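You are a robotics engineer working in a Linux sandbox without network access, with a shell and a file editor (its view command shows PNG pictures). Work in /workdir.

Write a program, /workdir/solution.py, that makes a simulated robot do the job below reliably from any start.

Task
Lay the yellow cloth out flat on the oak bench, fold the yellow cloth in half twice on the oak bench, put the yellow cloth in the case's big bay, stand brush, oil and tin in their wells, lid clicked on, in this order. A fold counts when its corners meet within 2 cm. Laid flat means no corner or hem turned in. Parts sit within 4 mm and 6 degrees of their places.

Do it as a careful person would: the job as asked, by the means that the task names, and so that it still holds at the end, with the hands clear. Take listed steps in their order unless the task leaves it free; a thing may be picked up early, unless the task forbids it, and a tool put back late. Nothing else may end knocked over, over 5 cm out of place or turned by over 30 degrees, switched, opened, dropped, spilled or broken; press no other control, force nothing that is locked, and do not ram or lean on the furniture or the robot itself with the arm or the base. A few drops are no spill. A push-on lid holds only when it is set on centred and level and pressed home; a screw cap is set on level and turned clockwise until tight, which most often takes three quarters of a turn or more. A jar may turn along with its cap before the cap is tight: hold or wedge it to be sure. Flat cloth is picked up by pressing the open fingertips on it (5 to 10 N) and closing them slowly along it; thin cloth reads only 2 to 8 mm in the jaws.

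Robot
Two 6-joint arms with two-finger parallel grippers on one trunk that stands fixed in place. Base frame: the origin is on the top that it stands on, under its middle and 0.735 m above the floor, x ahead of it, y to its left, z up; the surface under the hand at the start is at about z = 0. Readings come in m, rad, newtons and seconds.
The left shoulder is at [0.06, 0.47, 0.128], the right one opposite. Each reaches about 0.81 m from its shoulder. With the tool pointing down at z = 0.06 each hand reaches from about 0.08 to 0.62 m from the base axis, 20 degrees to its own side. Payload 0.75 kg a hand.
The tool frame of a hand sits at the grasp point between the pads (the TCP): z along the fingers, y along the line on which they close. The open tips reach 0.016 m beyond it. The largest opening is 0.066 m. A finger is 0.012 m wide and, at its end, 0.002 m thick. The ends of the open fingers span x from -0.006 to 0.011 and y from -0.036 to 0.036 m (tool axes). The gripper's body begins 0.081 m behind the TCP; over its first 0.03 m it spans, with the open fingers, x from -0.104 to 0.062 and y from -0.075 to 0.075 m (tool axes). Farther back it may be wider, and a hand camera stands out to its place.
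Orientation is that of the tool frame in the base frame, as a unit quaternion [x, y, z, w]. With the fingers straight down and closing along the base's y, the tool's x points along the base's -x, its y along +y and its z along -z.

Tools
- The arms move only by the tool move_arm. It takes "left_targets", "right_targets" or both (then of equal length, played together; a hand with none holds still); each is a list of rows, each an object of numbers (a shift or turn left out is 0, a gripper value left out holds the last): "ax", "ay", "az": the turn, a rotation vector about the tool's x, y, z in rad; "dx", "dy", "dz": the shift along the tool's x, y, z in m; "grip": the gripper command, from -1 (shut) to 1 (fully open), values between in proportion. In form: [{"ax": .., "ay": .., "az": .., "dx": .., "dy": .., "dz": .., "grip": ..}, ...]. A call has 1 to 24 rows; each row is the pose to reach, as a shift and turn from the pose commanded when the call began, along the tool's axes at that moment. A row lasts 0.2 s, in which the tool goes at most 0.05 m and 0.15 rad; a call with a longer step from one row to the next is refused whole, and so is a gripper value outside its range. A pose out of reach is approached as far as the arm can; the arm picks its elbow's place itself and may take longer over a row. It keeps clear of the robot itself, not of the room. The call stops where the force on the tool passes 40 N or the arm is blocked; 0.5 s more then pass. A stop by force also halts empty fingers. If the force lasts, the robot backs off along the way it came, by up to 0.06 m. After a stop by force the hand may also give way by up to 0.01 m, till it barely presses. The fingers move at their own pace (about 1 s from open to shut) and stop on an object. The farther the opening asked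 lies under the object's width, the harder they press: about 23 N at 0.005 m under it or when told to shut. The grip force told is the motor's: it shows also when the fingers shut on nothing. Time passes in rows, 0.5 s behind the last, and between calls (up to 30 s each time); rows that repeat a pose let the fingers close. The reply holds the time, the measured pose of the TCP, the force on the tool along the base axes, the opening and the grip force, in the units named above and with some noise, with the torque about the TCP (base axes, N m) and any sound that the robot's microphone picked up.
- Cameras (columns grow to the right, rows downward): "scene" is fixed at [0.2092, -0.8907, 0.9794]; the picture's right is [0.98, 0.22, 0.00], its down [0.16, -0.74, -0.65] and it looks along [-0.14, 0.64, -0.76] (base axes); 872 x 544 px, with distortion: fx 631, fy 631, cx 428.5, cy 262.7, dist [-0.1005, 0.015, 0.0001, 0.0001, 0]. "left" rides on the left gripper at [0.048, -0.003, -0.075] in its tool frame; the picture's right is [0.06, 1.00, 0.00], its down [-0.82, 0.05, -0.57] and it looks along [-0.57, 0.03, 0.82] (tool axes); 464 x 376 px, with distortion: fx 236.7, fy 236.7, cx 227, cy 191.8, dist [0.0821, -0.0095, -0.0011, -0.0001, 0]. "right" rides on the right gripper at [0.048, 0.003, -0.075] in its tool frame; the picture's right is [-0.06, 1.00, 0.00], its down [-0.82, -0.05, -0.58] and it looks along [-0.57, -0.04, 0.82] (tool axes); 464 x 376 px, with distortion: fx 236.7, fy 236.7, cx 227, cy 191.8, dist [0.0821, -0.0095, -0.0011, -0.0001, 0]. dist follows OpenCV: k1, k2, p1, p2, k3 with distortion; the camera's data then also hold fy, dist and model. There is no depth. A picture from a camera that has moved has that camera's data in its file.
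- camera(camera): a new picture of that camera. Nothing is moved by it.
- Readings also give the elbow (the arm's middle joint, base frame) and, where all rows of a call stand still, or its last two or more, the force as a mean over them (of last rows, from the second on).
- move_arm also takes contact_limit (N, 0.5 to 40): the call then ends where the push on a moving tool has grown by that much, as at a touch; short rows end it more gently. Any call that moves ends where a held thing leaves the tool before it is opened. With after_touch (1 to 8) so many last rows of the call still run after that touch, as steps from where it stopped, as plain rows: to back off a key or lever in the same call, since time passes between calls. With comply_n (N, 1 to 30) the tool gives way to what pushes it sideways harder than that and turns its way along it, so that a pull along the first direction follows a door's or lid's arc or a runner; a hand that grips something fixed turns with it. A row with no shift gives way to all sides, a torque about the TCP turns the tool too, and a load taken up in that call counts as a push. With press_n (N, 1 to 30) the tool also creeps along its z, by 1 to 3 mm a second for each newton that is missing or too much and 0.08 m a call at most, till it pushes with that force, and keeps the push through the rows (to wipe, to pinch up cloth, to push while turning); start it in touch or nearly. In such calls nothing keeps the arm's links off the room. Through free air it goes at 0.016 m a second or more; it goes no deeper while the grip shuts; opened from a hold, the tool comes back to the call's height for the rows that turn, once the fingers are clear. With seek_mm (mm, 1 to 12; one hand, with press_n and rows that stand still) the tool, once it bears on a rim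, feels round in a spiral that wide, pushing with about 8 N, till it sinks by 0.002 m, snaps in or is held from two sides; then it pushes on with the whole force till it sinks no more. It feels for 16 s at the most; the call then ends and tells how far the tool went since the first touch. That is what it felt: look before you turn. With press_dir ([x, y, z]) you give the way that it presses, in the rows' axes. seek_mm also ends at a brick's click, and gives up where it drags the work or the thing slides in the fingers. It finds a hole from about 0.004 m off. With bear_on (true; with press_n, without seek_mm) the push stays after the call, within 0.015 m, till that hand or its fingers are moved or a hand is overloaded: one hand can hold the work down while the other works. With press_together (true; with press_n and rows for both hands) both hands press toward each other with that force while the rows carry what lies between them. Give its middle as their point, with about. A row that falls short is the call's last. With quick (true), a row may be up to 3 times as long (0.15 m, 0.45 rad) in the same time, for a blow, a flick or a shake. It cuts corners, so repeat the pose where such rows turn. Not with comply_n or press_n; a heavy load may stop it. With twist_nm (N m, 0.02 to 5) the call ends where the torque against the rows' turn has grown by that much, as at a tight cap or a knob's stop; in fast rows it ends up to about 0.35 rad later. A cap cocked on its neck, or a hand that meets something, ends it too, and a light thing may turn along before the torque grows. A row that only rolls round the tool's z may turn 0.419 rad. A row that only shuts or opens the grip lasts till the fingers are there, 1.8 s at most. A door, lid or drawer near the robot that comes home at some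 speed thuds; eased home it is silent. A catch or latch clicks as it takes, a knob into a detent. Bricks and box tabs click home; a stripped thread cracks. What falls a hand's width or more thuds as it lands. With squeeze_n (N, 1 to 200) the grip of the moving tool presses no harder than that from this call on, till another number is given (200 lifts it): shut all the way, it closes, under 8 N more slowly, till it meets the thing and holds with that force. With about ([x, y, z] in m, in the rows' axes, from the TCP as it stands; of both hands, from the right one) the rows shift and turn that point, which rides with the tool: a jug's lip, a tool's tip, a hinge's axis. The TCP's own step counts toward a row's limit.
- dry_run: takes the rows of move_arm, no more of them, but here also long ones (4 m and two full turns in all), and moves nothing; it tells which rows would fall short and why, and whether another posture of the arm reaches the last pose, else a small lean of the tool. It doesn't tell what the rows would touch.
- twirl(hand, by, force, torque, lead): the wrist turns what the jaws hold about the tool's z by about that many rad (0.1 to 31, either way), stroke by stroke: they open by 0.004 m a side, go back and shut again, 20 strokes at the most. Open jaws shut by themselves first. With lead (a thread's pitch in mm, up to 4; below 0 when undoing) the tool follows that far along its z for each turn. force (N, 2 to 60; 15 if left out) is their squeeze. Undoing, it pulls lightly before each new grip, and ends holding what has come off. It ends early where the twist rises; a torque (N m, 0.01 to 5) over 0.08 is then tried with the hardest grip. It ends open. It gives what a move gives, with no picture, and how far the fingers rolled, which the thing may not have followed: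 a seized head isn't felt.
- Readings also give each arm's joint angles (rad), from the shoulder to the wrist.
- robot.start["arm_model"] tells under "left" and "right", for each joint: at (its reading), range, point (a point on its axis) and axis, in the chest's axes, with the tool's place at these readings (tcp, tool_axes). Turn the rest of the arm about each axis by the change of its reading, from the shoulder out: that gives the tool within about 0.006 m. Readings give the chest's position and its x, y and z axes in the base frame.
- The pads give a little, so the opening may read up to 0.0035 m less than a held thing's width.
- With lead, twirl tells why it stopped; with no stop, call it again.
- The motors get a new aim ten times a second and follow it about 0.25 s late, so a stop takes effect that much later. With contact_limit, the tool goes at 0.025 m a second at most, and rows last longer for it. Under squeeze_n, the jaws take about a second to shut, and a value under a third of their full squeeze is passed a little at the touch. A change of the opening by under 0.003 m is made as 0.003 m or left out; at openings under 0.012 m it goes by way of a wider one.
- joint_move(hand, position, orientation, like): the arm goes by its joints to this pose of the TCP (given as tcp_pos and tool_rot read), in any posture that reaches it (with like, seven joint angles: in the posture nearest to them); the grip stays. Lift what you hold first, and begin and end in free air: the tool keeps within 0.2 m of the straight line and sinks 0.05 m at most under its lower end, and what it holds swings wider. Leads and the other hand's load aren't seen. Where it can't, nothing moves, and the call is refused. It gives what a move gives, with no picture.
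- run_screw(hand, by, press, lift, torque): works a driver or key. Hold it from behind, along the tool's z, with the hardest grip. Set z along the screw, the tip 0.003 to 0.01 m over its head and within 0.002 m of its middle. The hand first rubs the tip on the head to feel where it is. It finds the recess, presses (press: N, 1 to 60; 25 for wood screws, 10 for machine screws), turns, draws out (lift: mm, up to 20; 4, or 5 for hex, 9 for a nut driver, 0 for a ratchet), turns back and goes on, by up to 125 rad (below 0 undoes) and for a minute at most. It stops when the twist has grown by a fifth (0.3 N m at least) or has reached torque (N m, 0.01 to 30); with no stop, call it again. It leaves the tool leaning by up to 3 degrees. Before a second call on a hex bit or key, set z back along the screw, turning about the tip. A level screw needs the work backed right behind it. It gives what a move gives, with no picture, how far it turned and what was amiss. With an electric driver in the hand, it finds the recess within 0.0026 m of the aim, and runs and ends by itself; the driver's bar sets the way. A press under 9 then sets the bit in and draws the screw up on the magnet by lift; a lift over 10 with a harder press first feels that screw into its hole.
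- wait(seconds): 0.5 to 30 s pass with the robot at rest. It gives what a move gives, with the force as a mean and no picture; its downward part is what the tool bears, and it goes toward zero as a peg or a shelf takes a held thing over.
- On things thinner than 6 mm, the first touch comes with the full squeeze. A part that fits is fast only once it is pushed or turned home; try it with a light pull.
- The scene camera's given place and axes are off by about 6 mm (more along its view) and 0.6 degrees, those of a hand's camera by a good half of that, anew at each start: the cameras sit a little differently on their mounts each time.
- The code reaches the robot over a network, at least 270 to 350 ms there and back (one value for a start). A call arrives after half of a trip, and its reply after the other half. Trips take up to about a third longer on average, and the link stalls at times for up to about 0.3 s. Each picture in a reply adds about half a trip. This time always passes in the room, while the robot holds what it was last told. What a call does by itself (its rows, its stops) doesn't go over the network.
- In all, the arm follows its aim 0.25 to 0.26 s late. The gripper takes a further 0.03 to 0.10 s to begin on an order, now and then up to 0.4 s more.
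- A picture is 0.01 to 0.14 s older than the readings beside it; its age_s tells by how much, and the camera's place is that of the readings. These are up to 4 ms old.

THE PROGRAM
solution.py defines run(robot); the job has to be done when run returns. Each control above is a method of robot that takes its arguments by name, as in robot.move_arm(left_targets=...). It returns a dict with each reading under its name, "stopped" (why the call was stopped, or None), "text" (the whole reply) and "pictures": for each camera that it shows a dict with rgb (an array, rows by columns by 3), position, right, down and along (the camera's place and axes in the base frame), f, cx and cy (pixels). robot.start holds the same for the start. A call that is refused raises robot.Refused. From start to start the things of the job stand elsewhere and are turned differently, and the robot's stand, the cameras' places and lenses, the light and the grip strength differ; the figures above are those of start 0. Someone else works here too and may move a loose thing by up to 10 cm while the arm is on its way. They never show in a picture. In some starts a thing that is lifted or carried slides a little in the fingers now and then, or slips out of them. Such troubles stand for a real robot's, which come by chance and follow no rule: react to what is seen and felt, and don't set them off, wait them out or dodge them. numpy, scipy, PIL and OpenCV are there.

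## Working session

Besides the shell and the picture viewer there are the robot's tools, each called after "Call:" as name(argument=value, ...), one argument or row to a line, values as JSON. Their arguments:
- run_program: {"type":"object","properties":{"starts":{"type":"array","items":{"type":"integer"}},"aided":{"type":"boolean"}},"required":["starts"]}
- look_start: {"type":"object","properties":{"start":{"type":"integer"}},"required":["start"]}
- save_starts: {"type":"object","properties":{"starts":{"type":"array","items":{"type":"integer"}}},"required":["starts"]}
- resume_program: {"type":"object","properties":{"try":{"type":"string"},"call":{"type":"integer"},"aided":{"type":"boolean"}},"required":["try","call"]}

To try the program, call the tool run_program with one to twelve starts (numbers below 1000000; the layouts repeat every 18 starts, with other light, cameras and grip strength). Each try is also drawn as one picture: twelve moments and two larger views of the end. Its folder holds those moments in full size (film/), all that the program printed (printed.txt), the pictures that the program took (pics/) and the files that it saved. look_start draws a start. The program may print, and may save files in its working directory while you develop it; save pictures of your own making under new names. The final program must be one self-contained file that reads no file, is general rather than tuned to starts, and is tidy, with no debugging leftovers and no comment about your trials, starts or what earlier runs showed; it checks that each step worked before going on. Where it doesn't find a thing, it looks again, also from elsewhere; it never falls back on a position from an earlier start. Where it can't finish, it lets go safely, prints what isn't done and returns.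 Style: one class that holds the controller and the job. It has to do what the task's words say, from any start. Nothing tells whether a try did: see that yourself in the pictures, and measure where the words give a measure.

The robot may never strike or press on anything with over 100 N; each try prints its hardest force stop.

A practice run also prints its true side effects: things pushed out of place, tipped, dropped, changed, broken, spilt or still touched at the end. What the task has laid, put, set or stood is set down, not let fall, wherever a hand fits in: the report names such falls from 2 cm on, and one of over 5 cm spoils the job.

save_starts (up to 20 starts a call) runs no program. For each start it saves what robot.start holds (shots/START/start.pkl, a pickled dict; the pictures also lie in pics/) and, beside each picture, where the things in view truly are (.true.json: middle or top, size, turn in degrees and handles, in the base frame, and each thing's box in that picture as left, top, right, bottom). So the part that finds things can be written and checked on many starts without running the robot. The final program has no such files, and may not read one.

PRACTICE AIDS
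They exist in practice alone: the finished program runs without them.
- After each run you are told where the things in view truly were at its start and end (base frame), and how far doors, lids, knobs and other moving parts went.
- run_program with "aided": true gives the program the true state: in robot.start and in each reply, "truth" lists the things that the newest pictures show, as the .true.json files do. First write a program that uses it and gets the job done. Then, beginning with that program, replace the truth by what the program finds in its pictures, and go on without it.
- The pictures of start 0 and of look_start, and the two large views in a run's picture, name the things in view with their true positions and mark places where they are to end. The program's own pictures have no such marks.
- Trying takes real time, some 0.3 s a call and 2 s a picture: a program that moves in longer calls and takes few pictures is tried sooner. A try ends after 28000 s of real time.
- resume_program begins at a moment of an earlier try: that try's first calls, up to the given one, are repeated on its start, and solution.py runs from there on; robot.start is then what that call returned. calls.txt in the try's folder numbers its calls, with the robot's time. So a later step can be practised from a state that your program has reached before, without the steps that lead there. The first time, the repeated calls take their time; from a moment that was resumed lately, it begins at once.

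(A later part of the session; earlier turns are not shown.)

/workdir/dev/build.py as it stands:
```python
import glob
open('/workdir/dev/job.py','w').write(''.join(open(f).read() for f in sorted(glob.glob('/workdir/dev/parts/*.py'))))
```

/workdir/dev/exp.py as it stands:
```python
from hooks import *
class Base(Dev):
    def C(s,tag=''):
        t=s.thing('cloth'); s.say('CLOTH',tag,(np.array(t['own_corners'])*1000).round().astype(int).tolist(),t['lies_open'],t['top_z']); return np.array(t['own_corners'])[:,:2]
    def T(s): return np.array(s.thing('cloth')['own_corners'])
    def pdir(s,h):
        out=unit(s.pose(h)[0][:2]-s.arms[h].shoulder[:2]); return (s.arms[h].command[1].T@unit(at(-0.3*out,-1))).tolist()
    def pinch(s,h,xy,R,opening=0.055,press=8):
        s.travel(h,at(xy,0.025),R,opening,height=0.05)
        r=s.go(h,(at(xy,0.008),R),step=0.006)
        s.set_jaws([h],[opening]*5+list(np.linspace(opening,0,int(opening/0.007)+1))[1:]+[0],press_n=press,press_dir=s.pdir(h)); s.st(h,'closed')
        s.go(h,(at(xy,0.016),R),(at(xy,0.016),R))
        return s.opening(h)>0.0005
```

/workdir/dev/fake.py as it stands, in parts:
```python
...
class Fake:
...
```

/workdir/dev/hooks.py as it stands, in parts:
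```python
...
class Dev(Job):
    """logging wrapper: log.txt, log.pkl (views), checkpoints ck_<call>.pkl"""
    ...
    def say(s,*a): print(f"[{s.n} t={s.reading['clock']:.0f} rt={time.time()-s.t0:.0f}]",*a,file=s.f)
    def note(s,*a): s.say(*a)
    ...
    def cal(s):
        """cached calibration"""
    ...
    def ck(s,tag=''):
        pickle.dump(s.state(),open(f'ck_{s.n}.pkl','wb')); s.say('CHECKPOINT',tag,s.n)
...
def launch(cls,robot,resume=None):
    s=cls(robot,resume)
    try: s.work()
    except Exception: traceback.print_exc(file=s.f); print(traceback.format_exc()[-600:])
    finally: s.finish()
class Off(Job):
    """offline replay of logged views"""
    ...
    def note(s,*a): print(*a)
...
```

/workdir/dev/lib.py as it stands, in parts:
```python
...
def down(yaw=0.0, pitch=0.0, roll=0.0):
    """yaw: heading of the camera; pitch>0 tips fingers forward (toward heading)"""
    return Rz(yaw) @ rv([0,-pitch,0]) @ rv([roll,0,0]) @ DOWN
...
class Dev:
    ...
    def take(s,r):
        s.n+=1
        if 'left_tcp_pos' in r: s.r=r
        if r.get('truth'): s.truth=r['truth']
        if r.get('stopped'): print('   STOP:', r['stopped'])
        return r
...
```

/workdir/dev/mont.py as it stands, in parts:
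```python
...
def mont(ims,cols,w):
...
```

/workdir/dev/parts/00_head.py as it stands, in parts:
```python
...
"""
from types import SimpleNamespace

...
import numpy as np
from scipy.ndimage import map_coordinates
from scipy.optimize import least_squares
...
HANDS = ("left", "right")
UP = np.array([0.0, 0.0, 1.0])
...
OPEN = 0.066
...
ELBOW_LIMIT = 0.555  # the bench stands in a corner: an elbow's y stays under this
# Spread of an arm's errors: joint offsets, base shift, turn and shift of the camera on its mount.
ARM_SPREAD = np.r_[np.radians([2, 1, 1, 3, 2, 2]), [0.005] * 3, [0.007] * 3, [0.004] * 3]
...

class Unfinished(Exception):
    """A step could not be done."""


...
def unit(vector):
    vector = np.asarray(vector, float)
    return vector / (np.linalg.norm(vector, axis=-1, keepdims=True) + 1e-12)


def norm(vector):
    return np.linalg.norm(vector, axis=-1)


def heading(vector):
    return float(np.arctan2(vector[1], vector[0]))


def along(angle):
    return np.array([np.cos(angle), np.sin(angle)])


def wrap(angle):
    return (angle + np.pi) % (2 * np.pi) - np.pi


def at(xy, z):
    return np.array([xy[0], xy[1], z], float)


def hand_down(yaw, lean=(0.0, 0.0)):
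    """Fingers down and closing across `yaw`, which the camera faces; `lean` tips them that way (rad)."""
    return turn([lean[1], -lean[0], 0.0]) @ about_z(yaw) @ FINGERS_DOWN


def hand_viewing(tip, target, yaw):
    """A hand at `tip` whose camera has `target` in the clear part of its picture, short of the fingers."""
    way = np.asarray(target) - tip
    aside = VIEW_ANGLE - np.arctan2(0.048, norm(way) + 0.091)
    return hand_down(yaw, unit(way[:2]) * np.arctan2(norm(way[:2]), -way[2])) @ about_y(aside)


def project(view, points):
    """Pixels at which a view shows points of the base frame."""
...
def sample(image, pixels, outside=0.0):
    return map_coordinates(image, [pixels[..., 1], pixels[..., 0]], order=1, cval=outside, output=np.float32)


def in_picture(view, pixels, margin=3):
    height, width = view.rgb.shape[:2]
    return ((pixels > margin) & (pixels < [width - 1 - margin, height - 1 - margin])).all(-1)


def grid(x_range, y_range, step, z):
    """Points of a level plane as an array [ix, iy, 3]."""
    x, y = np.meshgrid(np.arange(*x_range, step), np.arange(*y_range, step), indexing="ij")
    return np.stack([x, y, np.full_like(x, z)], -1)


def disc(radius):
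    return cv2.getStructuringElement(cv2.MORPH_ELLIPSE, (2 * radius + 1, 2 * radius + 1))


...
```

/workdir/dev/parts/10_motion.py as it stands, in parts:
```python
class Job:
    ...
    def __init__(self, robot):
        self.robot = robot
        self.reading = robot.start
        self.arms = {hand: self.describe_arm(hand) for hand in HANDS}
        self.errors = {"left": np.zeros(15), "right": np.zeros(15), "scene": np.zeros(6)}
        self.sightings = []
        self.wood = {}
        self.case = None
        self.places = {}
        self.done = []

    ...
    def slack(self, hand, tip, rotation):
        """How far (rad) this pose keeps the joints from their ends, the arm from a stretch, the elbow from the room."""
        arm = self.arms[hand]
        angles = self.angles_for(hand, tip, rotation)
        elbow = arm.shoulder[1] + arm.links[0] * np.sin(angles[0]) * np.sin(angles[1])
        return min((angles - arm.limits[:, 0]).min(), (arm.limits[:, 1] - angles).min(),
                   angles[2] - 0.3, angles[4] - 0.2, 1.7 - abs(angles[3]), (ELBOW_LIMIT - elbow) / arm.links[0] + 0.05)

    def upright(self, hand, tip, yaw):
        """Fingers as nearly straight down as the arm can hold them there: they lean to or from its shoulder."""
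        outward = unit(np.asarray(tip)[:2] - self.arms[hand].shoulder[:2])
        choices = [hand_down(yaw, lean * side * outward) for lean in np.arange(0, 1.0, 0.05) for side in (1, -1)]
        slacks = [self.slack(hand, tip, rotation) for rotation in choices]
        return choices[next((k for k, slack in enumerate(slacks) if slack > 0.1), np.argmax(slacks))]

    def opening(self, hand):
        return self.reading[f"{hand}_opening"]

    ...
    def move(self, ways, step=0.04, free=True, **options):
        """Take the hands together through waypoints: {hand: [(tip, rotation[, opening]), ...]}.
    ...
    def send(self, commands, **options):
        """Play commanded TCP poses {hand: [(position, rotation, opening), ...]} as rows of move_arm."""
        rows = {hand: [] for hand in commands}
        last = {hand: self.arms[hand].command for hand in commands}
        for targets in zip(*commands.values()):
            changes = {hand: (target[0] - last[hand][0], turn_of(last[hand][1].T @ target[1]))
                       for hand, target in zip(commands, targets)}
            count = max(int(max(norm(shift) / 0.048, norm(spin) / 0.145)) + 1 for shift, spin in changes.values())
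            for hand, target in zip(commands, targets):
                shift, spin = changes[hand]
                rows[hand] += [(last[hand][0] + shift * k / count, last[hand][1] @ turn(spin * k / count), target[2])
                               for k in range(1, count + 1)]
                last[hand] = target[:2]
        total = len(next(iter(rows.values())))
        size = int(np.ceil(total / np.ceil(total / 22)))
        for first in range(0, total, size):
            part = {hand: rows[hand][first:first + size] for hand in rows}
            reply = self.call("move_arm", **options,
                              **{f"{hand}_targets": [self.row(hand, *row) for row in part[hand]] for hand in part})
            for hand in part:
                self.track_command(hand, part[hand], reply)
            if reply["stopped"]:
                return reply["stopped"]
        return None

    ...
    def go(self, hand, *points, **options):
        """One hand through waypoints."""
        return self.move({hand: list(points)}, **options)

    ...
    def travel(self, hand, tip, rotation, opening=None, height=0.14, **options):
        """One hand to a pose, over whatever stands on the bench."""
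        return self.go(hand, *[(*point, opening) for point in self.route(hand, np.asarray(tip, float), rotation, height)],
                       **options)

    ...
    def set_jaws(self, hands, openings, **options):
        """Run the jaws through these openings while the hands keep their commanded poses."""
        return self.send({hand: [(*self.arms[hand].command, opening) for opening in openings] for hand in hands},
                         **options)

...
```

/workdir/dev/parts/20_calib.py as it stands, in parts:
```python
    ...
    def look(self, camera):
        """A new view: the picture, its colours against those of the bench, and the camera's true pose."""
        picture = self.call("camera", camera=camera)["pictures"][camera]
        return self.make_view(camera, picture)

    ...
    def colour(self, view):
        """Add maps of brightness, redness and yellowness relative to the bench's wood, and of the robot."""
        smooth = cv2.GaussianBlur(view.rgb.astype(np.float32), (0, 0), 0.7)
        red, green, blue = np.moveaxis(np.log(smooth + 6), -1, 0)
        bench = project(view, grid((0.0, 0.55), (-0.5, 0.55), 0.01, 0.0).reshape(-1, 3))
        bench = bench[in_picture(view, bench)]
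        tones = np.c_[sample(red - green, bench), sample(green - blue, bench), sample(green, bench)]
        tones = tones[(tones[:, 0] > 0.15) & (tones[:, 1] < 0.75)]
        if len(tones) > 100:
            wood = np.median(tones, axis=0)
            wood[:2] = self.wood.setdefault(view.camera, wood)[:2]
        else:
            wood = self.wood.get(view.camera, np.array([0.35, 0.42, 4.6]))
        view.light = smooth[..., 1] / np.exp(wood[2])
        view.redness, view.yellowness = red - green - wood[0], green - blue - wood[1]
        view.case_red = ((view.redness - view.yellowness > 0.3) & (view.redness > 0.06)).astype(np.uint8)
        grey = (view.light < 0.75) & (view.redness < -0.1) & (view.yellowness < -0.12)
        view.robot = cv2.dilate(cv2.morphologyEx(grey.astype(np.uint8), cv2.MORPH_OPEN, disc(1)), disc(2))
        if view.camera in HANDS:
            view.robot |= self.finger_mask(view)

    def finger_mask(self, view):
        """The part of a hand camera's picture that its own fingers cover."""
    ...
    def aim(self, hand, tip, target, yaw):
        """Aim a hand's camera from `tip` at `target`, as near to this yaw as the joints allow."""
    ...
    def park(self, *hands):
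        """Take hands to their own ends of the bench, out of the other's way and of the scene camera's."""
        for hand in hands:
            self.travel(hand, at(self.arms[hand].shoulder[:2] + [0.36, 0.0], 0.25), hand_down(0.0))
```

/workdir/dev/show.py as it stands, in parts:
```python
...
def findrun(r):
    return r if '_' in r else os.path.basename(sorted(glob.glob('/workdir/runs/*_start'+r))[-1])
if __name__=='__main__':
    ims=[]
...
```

View /workdir/tmp/a.png

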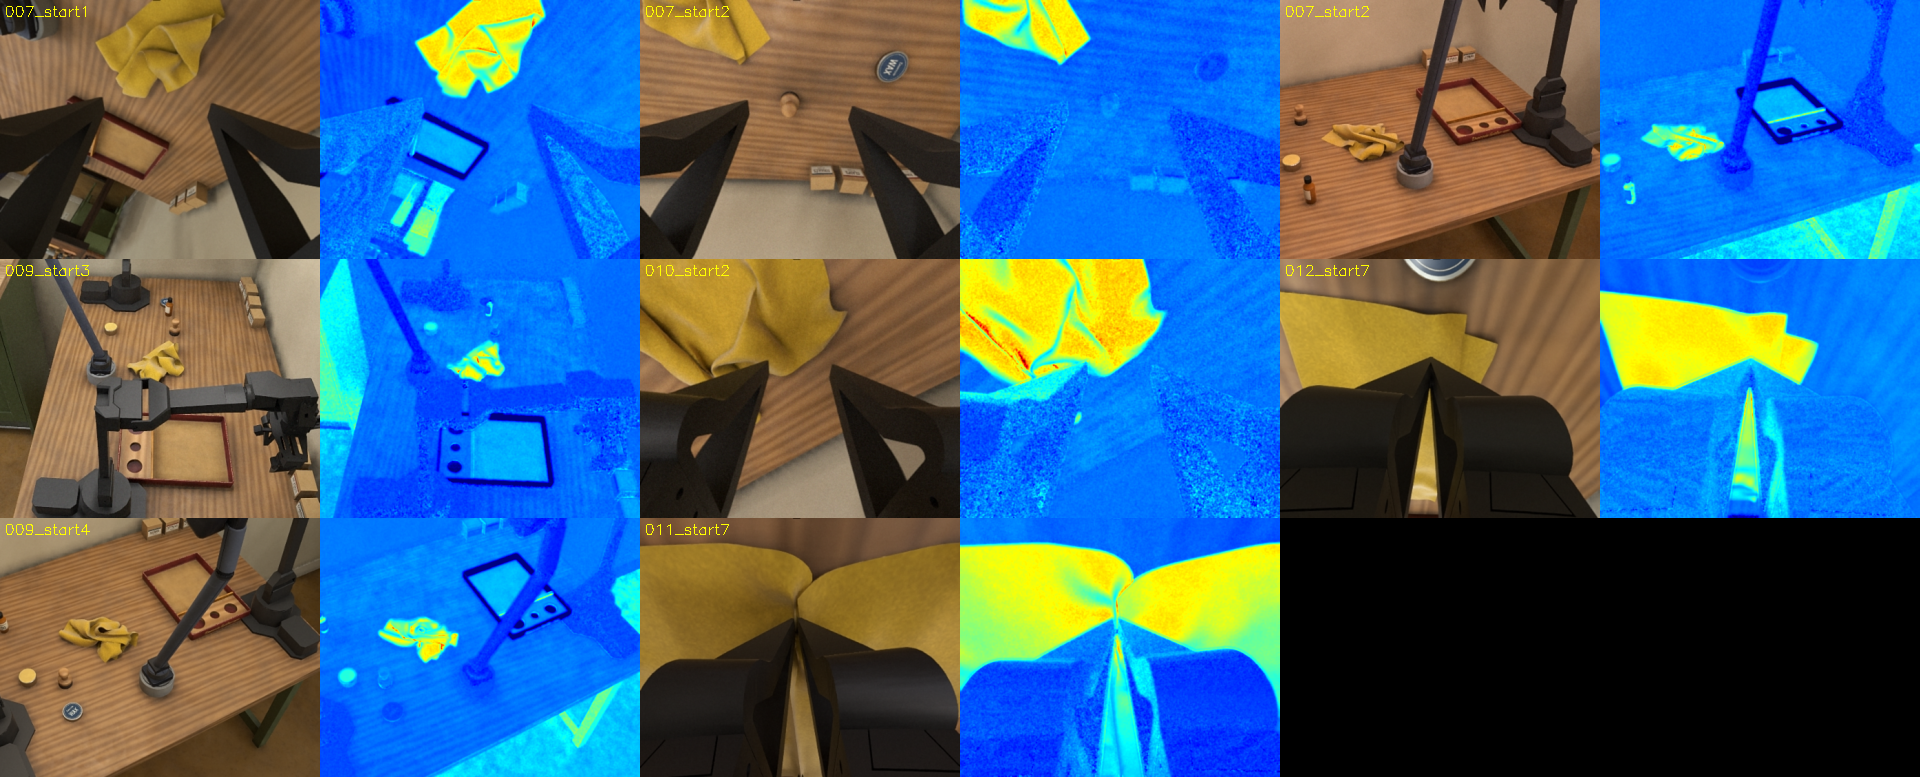

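```bash
cd /workdir; python3 - <<'E'
import json,glob
for k in range(18):
    T=json.load(open(glob.glob(f'shots/{k}/pics/*scene*.true.json')[0])); T=T if isinstance(T,list) else T['things']
    print(k,[(t['name'].split()[-1][:3],round(t['centre'][0],2),round(t['centre'][1],2)) for t in T if t['name'].split()[-1] in('tin','lid','bottle','brush','cloth')])
E
python3 - <<'E'
import os; os.chdir('/workdir')
p='dev/parts/00_head.py'; s=open(p).read()
s=s.replace('''# Spread of an arm's''','''# Balls (x, y, z, radius; from the fingertips, tool axes) that enclose a gripper.
GRIPPER = np.array([[0, 0, -0.015, 0.025], [0, 0.025, -0.055, 0.03], [0, -0.025, -0.055, 0.03], [0, 0.045, -0.115, 0.04],
                    [0, -0.045, -0.115, 0.04], [0.035, 0, -0.11, 0.035], [-0.075, 0, -0.115, 0.04],
                    [0, 0, -0.165, 0.05], [0, 0, -0.225, 0.055]])
MAST_RADIUS = 0.05  # the trunk's mast stands on the origin
BACK_WALL = 0.61
# Spread of an arm's''')
s=s.replace('''

class Unfinished''','''
# The cloth.
CLOTH_SPOT = np.array([0.29, 0.025])  # the middle of the bench, where both hands reach
MAP_RANGE = ((-0.1, 0.63), (-0.42, 0.48))  # of the bench, mapped at 1 mm


class Unfinished''')
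s+='''def balls(tip, rotation):
    return tip + GRIPPER[:, :3] @ rotation.T


def hands_gap(one, other):
    """Clear distance between two grippers at these poses."""
    return (norm(balls(*one)[:, None] - balls(*other)) - GRIPPER[:, 3] - GRIPPER[:, 3:]).min()


def room_gap(tip, rotation):
    """Clear distance of a gripper from the mast and from the wall behind the bench."""
    middles = balls(tip, rotation)
    return (np.minimum(norm(middles[:, :2]) - MAST_RADIUS, BACK_WALL - middles[:, 0]) - GRIPPER[:, 3]).min()


def other(hand):
    return HANDS[hand == "left"]


def map_points(cells):
    """Base-frame x, y of (row, column) cells of the bench's map."""
    return np.asarray(cells) * 0.001 + [MAP_RANGE[0][0], MAP_RANGE[1][0]]


def resample(outline, step=0.001):
    """A closed outline with evenly spaced points."""
    closed = np.vstack([outline, outline[:1]])
    run = np.r_[0, np.cumsum(norm(np.diff(closed, axis=0)))]
    even = np.arange(0, run[-1], step)
    return np.c_[np.interp(even, run, closed[:, 0]), np.interp(even, run, closed[:, 1])]


def tip_angles(outline, reach):
    """Inner angle at each point of an anticlockwise outline, between the points `reach` steps before and after."""
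    ahead, behind = np.roll(outline, -reach, 0) - outline, np.roll(outline, reach, 0) - outline
    return np.arctan2(cross(ahead, behind), (ahead * behind).sum(1)) % (2 * np.pi)


def cross(a, b):
    return a[..., 0] * b[..., 1] - a[..., 1] * b[..., 0]


'''
s=s.replace("from scipy.ndimage import map_coordinates","from scipy.ndimage import gaussian_filter1d, map_coordinates, minimum_filter1d")
s=s.replace("from types import","from itertools import combinations, product\nfrom types import")
s=s.replace("def hands_gap(one, other):","def hands_gap(one, another):").replace("balls(*other)","balls(*another)")
open(p,'w').write(s)
p='dev/parts/20_calib.py'; s=open(p).read()
a=s.index("        bench = project(view, grid((0.0, 0.55)"); b=s.index("        view.light = ")
s=s[:a]+'''        fingers = self.finger_mask(view) if view.camera in HANDS else np.zeros(red.shape, np.uint8)
        bench = project(view, grid((0.0, 0.55), (-0.5, 0.55), 0.005, 0.0).reshape(-1, 3))
        bench = bench[in_picture(view, bench) & (sample(fingers, bench) == 0)]
        tones = np.c_[sample(red - green, bench), sample(green - blue, bench), sample(green, bench)]
        if view.camera not in self.wood:
            self.wood[view.camera] = np.median(tones[(tones[:, 0] > 0.15) & (tones[:, 1] < 0.75)], axis=0)
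        wood = self.wood[view.camera].copy()
        tones = tones[(np.abs(tones[:, :2] - wood[:2]) < [0.08, 0.12]).all(1)]
        if len(tones) > 50:
            wood[2] = np.median(tones[:, 2])
'''+s[b:]
s=s.replace('''        view.robot = cv2.dilate(cv2.morphologyEx(grey.astype(np.uint8), cv2.MORPH_OPEN, disc(1)), disc(2))
        if view.camera in HANDS:
            view.robot |= self.finger_mask(view)
''','''        view.robot = cv2.dilate(cv2.morphologyEx(grey.astype(np.uint8), cv2.MORPH_OPEN, disc(1)), disc(2)) | fingers
''')
open(p,'w').write(s)
p='dev/parts/10_motion.py'; s=open(p).read()
s=s.replace('''    def upright(self, hand, tip, yaw):
        """Fingers as nearly straight down as the arm can hold them there: they lean to or from its shoulder."""
        outward = unit(np.asarray(tip)[:2] - self.arms[hand].shoulder[:2])
        choices = [hand_down(yaw, lean * side * outward) for lean in np.arange(0, 1.0, 0.05) for side in (1, -1)]
''','''    def upright(self, hand, tip, yaw, lean=(0.0, 0.0)):
        """Fingers as nearly as asked as the arm can hold them there: they lean further to or from its shoulder."""
        outward = unit(np.asarray(tip)[:2] - self.arms[hand].shoulder[:2])
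        choices = [hand_down(yaw, lean + more * side * outward) for more in np.arange(0, 1.0, 0.05) for side in (1, -1)]
''')
s=s.replace('''            if reply["stopped"]:
                return reply["stopped"]
''','''            if reply["stopped"] or "hand out of reach" in reply["text"]:
                return reply["stopped"] or "out of reach"
''')
open(p,'w').write(s)
E
cat > dev/parts/30_cloth_see.py <<'E'
    # ------------------------------------------------------------------ seeing the cloth

    def map_cloth(self, views, z=0.003):
        """The cloth's outline from above, as these views show it, or None."""
        points = grid(*MAP_RANGE, 0.001, z)
        total, weights, close = (np.zeros(points.shape[:2], np.float32) for _ in range(3))
        for view in views:
            pixels = project(view, points)
            rays = view.pos - points
            steep = rays[..., 2] / norm(rays)
            seen = in_picture(view, pixels) & (sample(view.robot, pixels) < 0.5) & (rays @ view.rot[:, 2] < 0)
            weight = seen * steep**8 / rays[..., 2] ** 3
            total += weight * sample(view.yellowness - view.redness, pixels)
            weights += weight
            if view.camera in HANDS:
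                close = np.maximum(close, seen * steep)
        yellow = total / (weights + 1e-9)
        count, labels = cv2.connectedComponents(cv2.morphologyEx((yellow > 0.34).astype(np.uint8), cv2.MORPH_OPEN, disc(1)))
        strong = np.bincount(labels[yellow > 0.55], minlength=count)
        strong[0] = 0
        if strong.max() < 3000:
            return None
        parts = np.isin(labels, np.flatnonzero((strong > 150) & (strong > 0.4 * np.bincount(labels.ravel()))))
        joined = cv2.morphologyEx((parts | (labels == strong.argmax())).astype(np.uint8), cv2.MORPH_CLOSE, disc(3))
        border = max(cv2.findContours(joined, cv2.RETR_EXTERNAL, cv2.CHAIN_APPROX_NONE)[0], key=cv2.contourArea)
        mask = cv2.fillPoly(np.zeros_like(joined), [border], 1)
        outline = resample(gaussian_filter1d(map_points(border[:, 0, ::-1]), 1.2, axis=0, mode="wrap"))
        area = cross(outline, np.roll(outline, -1, 0)).sum() / 2
        rim = cv2.morphologyEx(mask, cv2.MORPH_GRADIENT, disc(8))
        return SimpleNamespace(outline=outline if area > 0 else outline[::-1], area=abs(area), mask=mask, views=views,
                               middle=map_points(np.argwhere(mask).mean(0)), unseen=rim & (close < 0.8))

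    def look_down(self, hand, spot, height):
        """A view of a spot from above it; the other hand makes room."""
        tip = at(spot, height)
        toward = heading(spot - self.arms[hand].shoulder[:2])
        choices = [(tip - at(back * along(toward), 0.0), toward + shift) for back in np.arange(0.0, 0.25, 0.03)
                   for shift in (0.0, 0.8, -0.8)]
        poses = [(point, hand_viewing(point, at(spot, 0.0), yaw)) for point, yaw in choices]
        pose = next((pose for pose in poses if self.slack(hand, *pose) > 0.05 and room_gap(*pose) > 0.01), None)
        if pose is None:
            return None
        self.make_room(other(hand), pose)
        self.travel(hand, *pose, OPEN)
        return self.look(hand)

    def make_room(self, hand, pose):
        """Park this hand if it is near a pose that the other one is to take."""
        if hands_gap(self.pose(hand), pose) < 0.12 or norm(self.pose(hand)[0][:2] - pose[0][:2]) < 0.3:
            self.park(hand)

    def survey_cloth(self, spot=None, z=0.003):
        """Map the cloth, looking down on it until all of its outline is seen."""
        views = [self.look("scene")]
        cloth = self.map_cloth(views, z)
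        spots = [cloth.middle] if spot is None and cloth else [] if spot is None else [spot]
        spots += [CLOTH_SPOT + [0.0, y] for y in (0.0, 0.2, -0.2)]
        for _ in range(6):
            hand = "left" if spots[0][1] > -0.03 else "right"
            view = self.look_down(hand, spots.pop(0), 0.27)
            views += [view] if view else []
            cloth = self.map_cloth(views, z)
            if cloth:
                count, _, stats, middles = cv2.connectedComponentsWithStats(cloth.unseen)
                if count == 1 or stats[1:, 4].max() < 150:
                    break
                spots = [map_points(middles[1 + stats[1:, 4].argmax(), ::-1])]
            elif not spots:
                break
        if cloth is None:
            raise Unfinished("the cloth was not found")
        return cloth

    def cloth_tips(self, cloth):
        """Tips of the outline: place, way inward, and how much each looks like a true corner."""
        outline = cloth.outline
        fine, middle, coarse = (tip_angles(outline, reach) for reach in (7, 15, 30))
        blend = fine + middle + 0.5 * coarse
        tips = []
        for k in np.flatnonzero((blend == minimum_filter1d(blend, 41, mode="wrap")) & (middle < 2.6)):
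            ahead, behind = (unit(outline[(k + step) % len(outline)] - outline[k]) for step in (28, -28))
            inward = heading(ahead) + coarse[k] / 2
            score = -2.0 * max(0, fine[k] - 1.8) - 1.5 * max(0, middle[k] - 1.75) - max(0, abs(coarse[k] - 1.55) - 0.25)
            tips.append(SimpleNamespace(point=outline[k], inward=wrap(inward), score=score,
                                        angles=(fine[k], middle[k], coarse[k])))
        return tips

    def fit_box(self, cloth):
        """The outline as a four-sided figure: its corners, and how far the outline strays from it."""
        outline = cloth.outline
        corners = cv2.boxPoints(cv2.minAreaRect((outline * 1000).astype(np.float32))).astype(float) / 1000
        if cross(corners[1] - corners[0], corners[2] - corners[1]) < 0:
            corners = corners[::-1]
        marks = [int(norm(outline - corner).argmin()) for corner in corners]
        lines, bulge = [], 0.0
        for start, end in zip(marks, np.roll(marks, -1)):
            side = np.roll(outline, -start, 0)[:(end - start) % len(outline)]
            if len(side) < 40:
                return None
            line = cv2.fitLine(side[12:-12].astype(np.float32), cv2.DIST_L1, 0, 1e-4, 1e-4).ravel().astype(float)
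            lines.append((line[2:], line[:2]))
            bulge = max(bulge, np.abs(cross(line[:2], side[12:-12] - line[2:])).max())
        corners = np.array([p + d * cross(q - p, e) / (cross(d, e) + 1e-9)
                            for (p, d), (q, e) in zip(lines, lines[-1:] + lines[:-1])])
        return SimpleNamespace(corners=corners, tips=outline[marks], bulge=bulge,
                               sides=norm(np.roll(corners, -1, 0) - corners),
                               blunt=np.array([norm(outline - corner).min() for corner in corners]))

E
cat > dev/parts/40_cloth_do.py <<'E'
    # ------------------------------------------------------------------ handling the cloth

    def press_way(self, hand):
        """The way to press, in the rows' axes, so that the soft arm pushes straight down."""
        arm = self.arms[hand]
        outward = unit(self.pose(hand)[0][:2] - arm.shoulder[:2])
        return (arm.command[1].T @ unit(at(-0.3 * outward, -1.0))).tolist()

    def holds_cloth(self, hand):
        return 0.0005 < self.opening(hand) < 0.02

    def pinch(self, hand, spot, rotation, opening, floor=0.0):
        """Press the open fingertips on the cloth, close them along it and lift a little."""
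        over = (at(spot, floor + 0.07), rotation)
        if hands_gap(self.pose(other(hand)), over) < 0.12:
            aside = over[0] + at(0.1 * unit(spot - self.pose(other(hand))[0][:2]), 0.02)
            if self.slack(hand, aside, rotation) > 0 and room_gap(aside, rotation) > 0:
                self.travel(hand, aside, rotation, opening, height=0.1)
        if (self.travel(hand, at(spot, floor + 0.03), rotation, opening, height=over[0][2] + 0.02)
                or self.go(hand, (at(spot, floor + 0.008), rotation), step=0.007)):
            return False
        closing = np.linspace(opening, 0.0, int(opening / 0.007) + 1)[1:]
        self.set_jaws([hand], [opening] * 5 + list(closing) + [0.0], press_n=8, press_dir=self.press_way(hand))
        self.go(hand, *[(at(spot, floor + 0.018), rotation)] * 2)
        return self.holds_cloth(hand)

    def let_go(self, *hands, opening=0.03, rise=0.09):
        """Open the jaws where they are and draw the hands back."""
        self.set_jaws(hands, [opening] * 2)
        poses = {hand: self.pose(hand) for hand in hands}
        self.move({hand: [(tip - 0.03 * rotation[:, 2], rotation), (tip - 0.03 * rotation[:, 2] + rise * UP, rotation)]
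                   for hand, (tip, rotation) in poses.items()}, step=0.025)

    def pair(self, middle, span, z, yaws, angle=np.pi / 2, lean=(0.0, 0.0)):
        """Poses of both hands, `span` apart with the left one toward `angle`, leaning apart as far as needed."""
        for apart in np.arange(0.0, 0.75, 0.1):
            poses = {}
            for hand, side in zip(HANDS, (1, -1)):
                tip = at(middle + side * span / 2 * along(angle), z)
                poses[hand] = (tip, self.upright(hand, tip, yaws[hand], lean - side * apart * along(angle)))
            if hands_gap(*poses.values()) > 0.035:
                break
        return poses

    def move_pair(self, *pairs, **options):
        return self.move({hand: [pair[hand] for pair in pairs] for hand in HANDS}, **options)

    def pinch_rotation(self, hand, spot, yaw, avoid=None):
        """Fingers at this yaw, tilted only about their closing line so that both touch; None if there is no room."""
        for tilt in (0.0, 0.15, -0.15, 0.3, -0.3, 0.45, -0.45):
            rotation = hand_down(yaw, tilt * along(yaw))
            poses = [(at(spot, z), rotation) for z in (0.0, 0.05)]
            if all(self.slack(hand, *pose) > 0.05 and room_gap(*pose) > 0.005
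                   and (avoid is None or hands_gap(pose, avoid) > 0.03) for pose in poses):
                return rotation
        return None

    def plan_spread(self, tips, middle):
        """How the hands take these two tips (left, right) and lay the cloth by them, or None."""
        spots = {hand: tip.point + 0.011 * along(tip.inward) for hand, tip in zip(HANDS, tips)}
        across = spots["left"] - spots["right"]
        side = np.sign(cross(middle - spots["right"], across))
        plans = []
        for senses in product((1, -1), repeat=2):
            first, last = {}, {}
            for hand, tip, sense, sign in zip(HANDS, tips, senses, (1, -1)):
                waist = heading(spots[hand] - self.arms[hand].shoulder[:2])
                first[hand] = waist + wrap(tip.inward + sense * np.pi / 2 - waist)
                swing = wrap(np.pi / 2 - heading(across))
                last[hand] = first[hand] + swing + np.clip(wrap(heading([side, -sign]) - tip.inward - swing), -0.9, 0.9)
            roll = max(abs(last[hand] + sign) for hand, sign in zip(HANDS, (1, -1)))
            rotations = {"left": self.pinch_rotation("left", spots["left"], first["left"])}
            if roll > 2.45 or rotations["left"] is None:
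                continue
            for away in (0.0, 0.3, 0.6):
                tip = at(spots["left"], 0.025)
                waiting = (tip, self.upright("left", tip, first["left"], -away * unit(across)))
                rotations["right"] = self.pinch_rotation("right", spots["right"], first["right"], waiting)
                if rotations["right"] is not None:
                    lean = sum(norm(rotation[:2, 2]) for rotation in rotations.values())
                    plans.append(SimpleNamespace(spots=spots, rotations=rotations, waiting=waiting, first=first, last=last,
                                                 side=side, tips=tips, cost=lean + 0.3 * away + 0.1 * roll))
        return min(plans, key=lambda plan: plan.cost, default=None)

    def choose_spread(self, cloth, tried):
        """The best two tips to spread the cloth by: like corners, far apart, on one side of it, not tried before."""
        rated = []
        for tips in combinations(self.cloth_tips(cloth), 2):
            tips = sorted(tips, key=lambda tip: -tip.point[1])
            across = tips[0].point - tips[1].point
            offsets = cross(unit(across), cloth.outline - tips[1].point)
            beyond = min(offsets.max(), -offsets.min())
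            again = sum(norm(tip.point - point) < 0.05 for tip in tips for point in tried)
            if norm(across) > 0.12:
                rated.append((tips[0].score + tips[1].score - 12 * beyond - 0.5 * again
                              - 5 * max(0, 0.26 - norm(across)) - 30 * max(0, norm(across) - 0.33), tips))
        plans = []
        for rating, tips in sorted(rated, key=lambda entry: -entry[0])[:8]:
            for order in (tips, tips[::-1]):
                plan = self.plan_spread(order, cloth.middle) if order[0].point[1] > order[1].point[1] - 0.08 else None
                if plan:
                    plans.append((rating - plan.cost, plan))
        return max(plans, key=lambda entry: entry[0], default=(0, None))[1]

    def stretch(self, middle, span, z, yaws):
        """Draw the hands apart until the cloth between them is taut; returns their distance."""
        log = []
        while span < 0.42:
            span += 0.015
            self.move_pair(self.pair(middle, span, z, yaws), step=0.004, free=False)
            true = norm(self.pose("left")[0] - self.pose("right")[0])
            pull = (self.reading["right_force"][1] - self.reading["left_force"][1]) / 2
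            log.append((span, true, pull))
            self.note("stretch", np.round(log[-1], 4), self.opening("left"), self.opening("right"))
            if len(log) > 1 and (span - true) - min(a - b for a, b, _ in log) > 0.02:
                break
        return true - 0.005

    def spread(self, plan):
        """Take two tips, lift the cloth, stretch it and lay it down while drawing it along the bench."""
        for hand, tip in zip(HANDS, plan.tips):
            rotation = plan.rotations[hand]
            self.make_room(other(hand), (at(plan.spots[hand], 0.05), rotation)) if hand == "left" else None
            if not (self.pinch(hand, plan.spots[hand], rotation, 0.042)
                    or self.pinch(hand, plan.spots[hand] + 0.015 * along(tip.inward), rotation, 0.058)):
                self.let_go(*HANDS[:HANDS.index(hand) + 1])
                return False
            if hand == "left":
                self.go(hand, plan.waiting)
        across = plan.spots["left"] - plan.spots["right"]
        start, span = (plan.spots["left"] + plan.spots["right"]) / 2, norm(across)
        pairs = [self.pair(start + share * (CLOTH_SPOT - start), span, z,
                           {hand: plan.first[hand] + share * (plan.last[hand] - plan.first[hand]) for hand in HANDS},
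                           heading(across) + share * wrap(np.pi / 2 - heading(across)))
                 for share, z in ((0.0, 0.05), (0.2, 0.13), (0.5, 0.2), (0.75, 0.26), (1.0, 0.3))]
        self.move_pair(*pairs)
        span = self.stretch(CLOTH_SPOT, span, 0.3, plan.last)
        self.note("span", span)

        def stage(ahead, z):
            return self.pair(CLOTH_SPOT + [plan.side * ahead, 0.0], span, z, plan.last)

        self.move_pair(stage(0.1, 0.38), stage(0.19, 0.38))
        self.move_pair(stage(0.15, 0.3), stage(0.02, 0.16), stage(-0.11, 0.04), stage(-0.15, 0.015), stage(-0.17, 0.011),
                       step=0.025)
        held = all(self.holds_cloth(hand) for hand in HANDS)
        self.released = [self.pose(hand)[0][:2] for hand in HANDS]
        self.let_go(*HANDS)
        return held

E
sed -i 's/        self.done = \[\]/        self.done = []\n        self.released = []/' dev/parts/10_motion.py
python3 - <<'E'
p='/workdir/dev/parts/20_calib.py'; s=open(p).read()
s=s.replace('''        for hand in hands:
            self.travel(hand, at(self.arms[hand].shoulder[:2] + [0.36, 0.0], 0.25), hand_down(0.0))
''','''        for hand in hands:
            yaw = -0.3 * (hand == "right")
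            tip = at(self.arms[hand].shoulder[:2] + 0.36 * along(yaw), 0.22)
            if norm(self.pose(hand)[0] - tip) > 0.02:
                self.travel(hand, tip, hand_down(yaw))
''')
open(p,'w').write(s)
E
python3 dev/build.py
cat > solution.py <<'E'
import sys; sys.path.insert(0,'/workdir/dev')
from exp import *
class Exp(Dev):
    C=Base.C; T=Base.T
    def pinch(s,h,*a,**k):
        r=Dev.pinch(s,h,*a,**k); s.say('pinch',h,a[0],a[1][:,2],r,s.opening(h),'corner dist',(norm(s.T()-s.pose(h)[0])*1e3).round()); return r
    def work(s):
        s.cal(); spot=None; s.maps=[]
        for it in range(4):
            i0=len(s.views); cl=s.survey_cloth(spot); b=s.fit_box(cl); s.C(); 
            s.say('area',cl.area,b and (b.sides,b.bulge,b.blunt))
            flat=b and b.sides.min()>.285 and b.bulge<.012 and b.blunt.max()<.012
            plan=None if flat or it==3 else s.choose_spread(cl,s.released)
            s.maps.append(dict(views=range(i0,len(s.views)),tips=plan and plan.tips,truth=s.T()))
            s.ck('survey')
            if not plan: break
            s.say('plan',plan.spots,plan.first,plan.last,plan.side,plan.cost)
            s.say('spread',s.spread(plan)); spot=CLOTH_SPOT
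def run(robot): launch(Exp,robot)
E
cat > dev/t10.py <<'E'
import sys; sys.path.insert(0,'/workdir/dev'); sys.path.insert(0,'/workdir')
from fake import *
import solution
os.chdir('/workdir/tmp')
solution.Exp.calibrate_on=lambda s,h,L:[s.aim(h,*x) for x in L]
solution.Exp.cal=solution.Exp.calibrate
solution.Exp.ck=lambda s,t='':0
solution.run(Fake(int(sys.argv[1]) if len(sys.argv)>1 else 7))
print(open('log.txt').read()[-150:])
E
time python3 dev/t10.py; grep -a "plan\|area" tmp/log.txt | cut -c1-250 | head -3
```

```text
0 [('clo', 0.26, 0.08), ('tin', 0.32, 0.23), ('bot', 0.35, 0.38), ('bru', 0.13, 0.34), ('lid', 0.1, 0.18)]
1 [('clo', 0.25, 0.03), ('tin', 0.01, 0.22), ('bot', 0.15, 0.14), ('bru', 0.24, 0.23), ('lid', 0.23, 0.43)]
2 [('clo', 0.19, 0.07), ('tin', 0.17, 0.31), ('bot', 0.01, 0.29), ('bru', 0.38, 0.24), ('lid', 0.31, 0.43)]
3 [('clo', 0.19, 0.05), ('tin', 0.01, 0.24), ('bot', 0.24, 0.36), ('bru', 0.26, 0.25), ('lid', 0.23, 0.44)]
4 [('clo', 0.21, 0.07), ('tin', 0.18, 0.33), ('bot', 0.4, 0.33), ('bru', 0.12, 0.23), ('lid', 0.02, 0.26)]
5 [('clo', 0.27, 0.05), ('tin', 0.04, 0.14), ('bot', 0.09, 0.25), ('bru', 0.12, 0.17), ('lid', 0.35, 0.4)]
6 [('clo', 0.31, 0.03), ('tin', 0.09, 0.08), ('bot', 0.37, 0.39), ('bru', 0.25, 0.45), ('lid', 0.17, 0.21)]
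7 [('clo', 0.21, 0.01), ('tin', 0.24, 0.31), ('bot', 0.24, 0.41), ('bru', 0.06, 0.33), ('lid', 0.36, 0.24)]
8 [('clo', 0.22, 0.05), ('tin', 0.22, 0.21), ('bot', 0.12, 0.19), ('bru', 0.38, 0.42), ('lid', 0.3, 0.37)]
9 [('clo', 0.22, 0.03), ('tin', 0.38, 0.23), ('bot', 0.16, 0.37), ('bru', 0.12, 0.26), ('lid', 0.21, 0.19)]
10 [('clo', 0.24, 0.04), ('tin', 0.19, 0.48), ('bot', 0.46, 0.23), ('bru', 0.38, 0.35), ('lid', 0.13, 0.2)]
11 [('clo', 0.26, 0.01), ('tin', 0.25, 0.26), ('bot', 0.0, 0.18), ('bru', 0.13, 0.1), ('lid', 0.45, 0.13)]
12 [('clo', 0.29, 0.05), ('tin', 0.01, 0.25), ('bot', 0.21, 0.33), ('bru', 0.36, 0.21), ('lid', 0.22, 0.41)]
13 [('clo', 0.24, 0.03), ('tin', -0.01, 0.26), ('bot', 0.24, 0.32), ('bru', 0.41, 0.26), ('lid', 0.28, 0.46)]
14 [('clo', 0.25, 0.01), ('tin', 0.15, 0.33), ('bot', 0.23, 0.3), ('bru', 0.45, 0.31), ('lid', 0.22, 0.42)]
15 [('clo', 0.22, 0.06), ('tin', 0.02, 0.21), ('bot', 0.14, 0.31), ('bru', 0.31, 0.38), ('lid', 0.41, 0.24)]
16 [('clo', 0.21, 0.03), ('tin', 0.41, 0.4), ('bot', 0.21, 0.3), ('bru', 0.24, 0.21), ('lid', 0.38, 0.29)]
17 [('clo', 0.21, 0.03), ('tin', 0.19, 0.4), ('bot', 0.34, 0.34), ('bru', 0.41, 0.2), ('lid', 0.09, 0.21)]
5573460979 (array([0.143 , 0.204 , 0.2961, 0.2465]), np.float64(0.031023483145595623), array([0.0155, 0.0123, 0.0062, 0.0918]))
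[175 t=273 rt=15] END

[31 t=51 rt=4] area 0.03657095573460979 (array([0.143 , 0.204 , 0.2961, 0.2465]), np.float64(0.031023483145595623), array([0.0155, 0.0123, 0.0062, 0.0918]))
[31 t=51 rt=4] plan {'left': array([0.201 , 0.1587]), 'right': array([ 0.1277, -0.0056])} {'left': np.float64(-2.6726700420149783), 'right': np.float64(1.5840786200005446)} {'left': np.float64(-2.356194490192345), 'right': np.float64(2.35619449019234
[79 t=125 rt=8] area 0.03657095573460979 (array([0.143 , 0.204 , 0.2961, 0.2465]), np.float64(0.031023483145595623), array([0.0155, 0.0123, 0.0062, 0.0918]))
real	0m16.449s
user	0m15.152s
sys	0m0.858s
```

```bash
cd /workdir; cat > dev/maps.py <<'E'
import sys; sys.path.insert(0,'/workdir/dev')
from hooks import *
from mont import mont
from show import findrun
def top(o,views,xr=(0.0,0.58),yr=(-0.22,0.30),z=0.003):
    P=grid(xr,yr,0.001,z); best=np.zeros(P.shape[:2]); im=np.zeros(P.shape[:2]+(3,),np.uint8)
    for v in views:
        px=project(v,P); r=v.pos-P; w=(in_picture(v,px)&(sample(v.robot,px)<.5))*(r[...,2]/norm(r))**8/r[...,2]**3
        c=cv2.remap(v.rgb[...,::-1].copy(),px[...,0].astype(np.float32),px[...,1].astype(np.float32),cv2.INTER_LINEAR)
        im[w>best]=c[w>best]; best=np.maximum(best,w)
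    return np.ascontiguousarray(im[::-1,::-1]),lambda p:(int(round((yr[1]-p[1])*1000-1)),int(round((xr[1]-p[0])*1000-1)))
if __name__=='__main__':
    ims=[]
    for run in sys.argv[1].split(','):
        run=findrun(run); o=Off(run)
        for j,m in enumerate(o.maps):
            if len(sys.argv)>4 and j not in [q%len(o.maps) for q in eval(sys.argv[4])]: continue
            V=[o.view(i) for i in m['views']]; cl=o.map_cloth(V); im,f=top(o,V)
            cv2.polylines(im,[np.array([f(p) for p in cl.outline])],True,(255,255,255),1)
            for t in o.cloth_tips(cl): cv2.putText(im,f'{t.score:.1f}',f(t.point-0.02*along(t.inward)+[0,.015]),0,.6,(0,255,0),2)
            for k,c in enumerate(m['truth']): cv2.circle(im,f(c),5,(255,0,0),2)
            for t in m['tips'] or []: cv2.arrowedLine(im,f(t.point),f(t.point+0.03*along(t.inward)),(0,0,255),2)
            ims.append((im,f"{run.split('start')[1]}:{j} n={len(V)} {m.get('tag','')}"))
    cv2.imwrite('/workdir/tmp/a.png',mont(ims,int(sys.argv[2]),int(sys.argv[3])))
E
cat dev/mont.py | head -20
```

```text
import sys,pickle,cv2,numpy as np
def mont(ims,cols,w):
    out=[]
    h=int(w*376/464)
    for im,t in ims:
        s=min(w/im.shape[1],h/im.shape[0]); r=cv2.resize(im,None,fx=s,fy=s,interpolation=cv2.INTER_AREA if s<1 else cv2.INTER_CUBIC)
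        c=np.zeros((h,w,3),np.uint8); c[:min(h,r.shape[0]),:min(w,r.shape[1])]=r[:h,:w]
        cv2.putText(c,t,(4,16),0,0.5,(0,255,255),1); out.append(c)
    while len(out)%cols: out.append(np.zeros_like(out[0]))
    return np.vstack([np.hstack(out[i:i+cols]) for i in range(0,len(out),cols)])
def proj(p,X):
    d=np.array(X)-p['position']; x=d@p['right']/(d@p['along']); y=d@p['down']/(d@p['along'])
    return p['f']*x+p['cx'],p['f']*y+p['cy']
if __name__=='__main__':
    L=pickle.load(open(sys.argv[1]+'/log.pkl','rb'))['log']
    idx=eval(sys.argv[2]) if len(sys.argv)>2 and sys.argv[2]!='all' else range(len(L))
    cols=int(sys.argv[3]) if len(sys.argv)>3 else 4; w=int(sys.argv[4]) if len(sys.argv)>4 else 400
    ims=[]
    for i in idx:
        if i>=len(L): break
```

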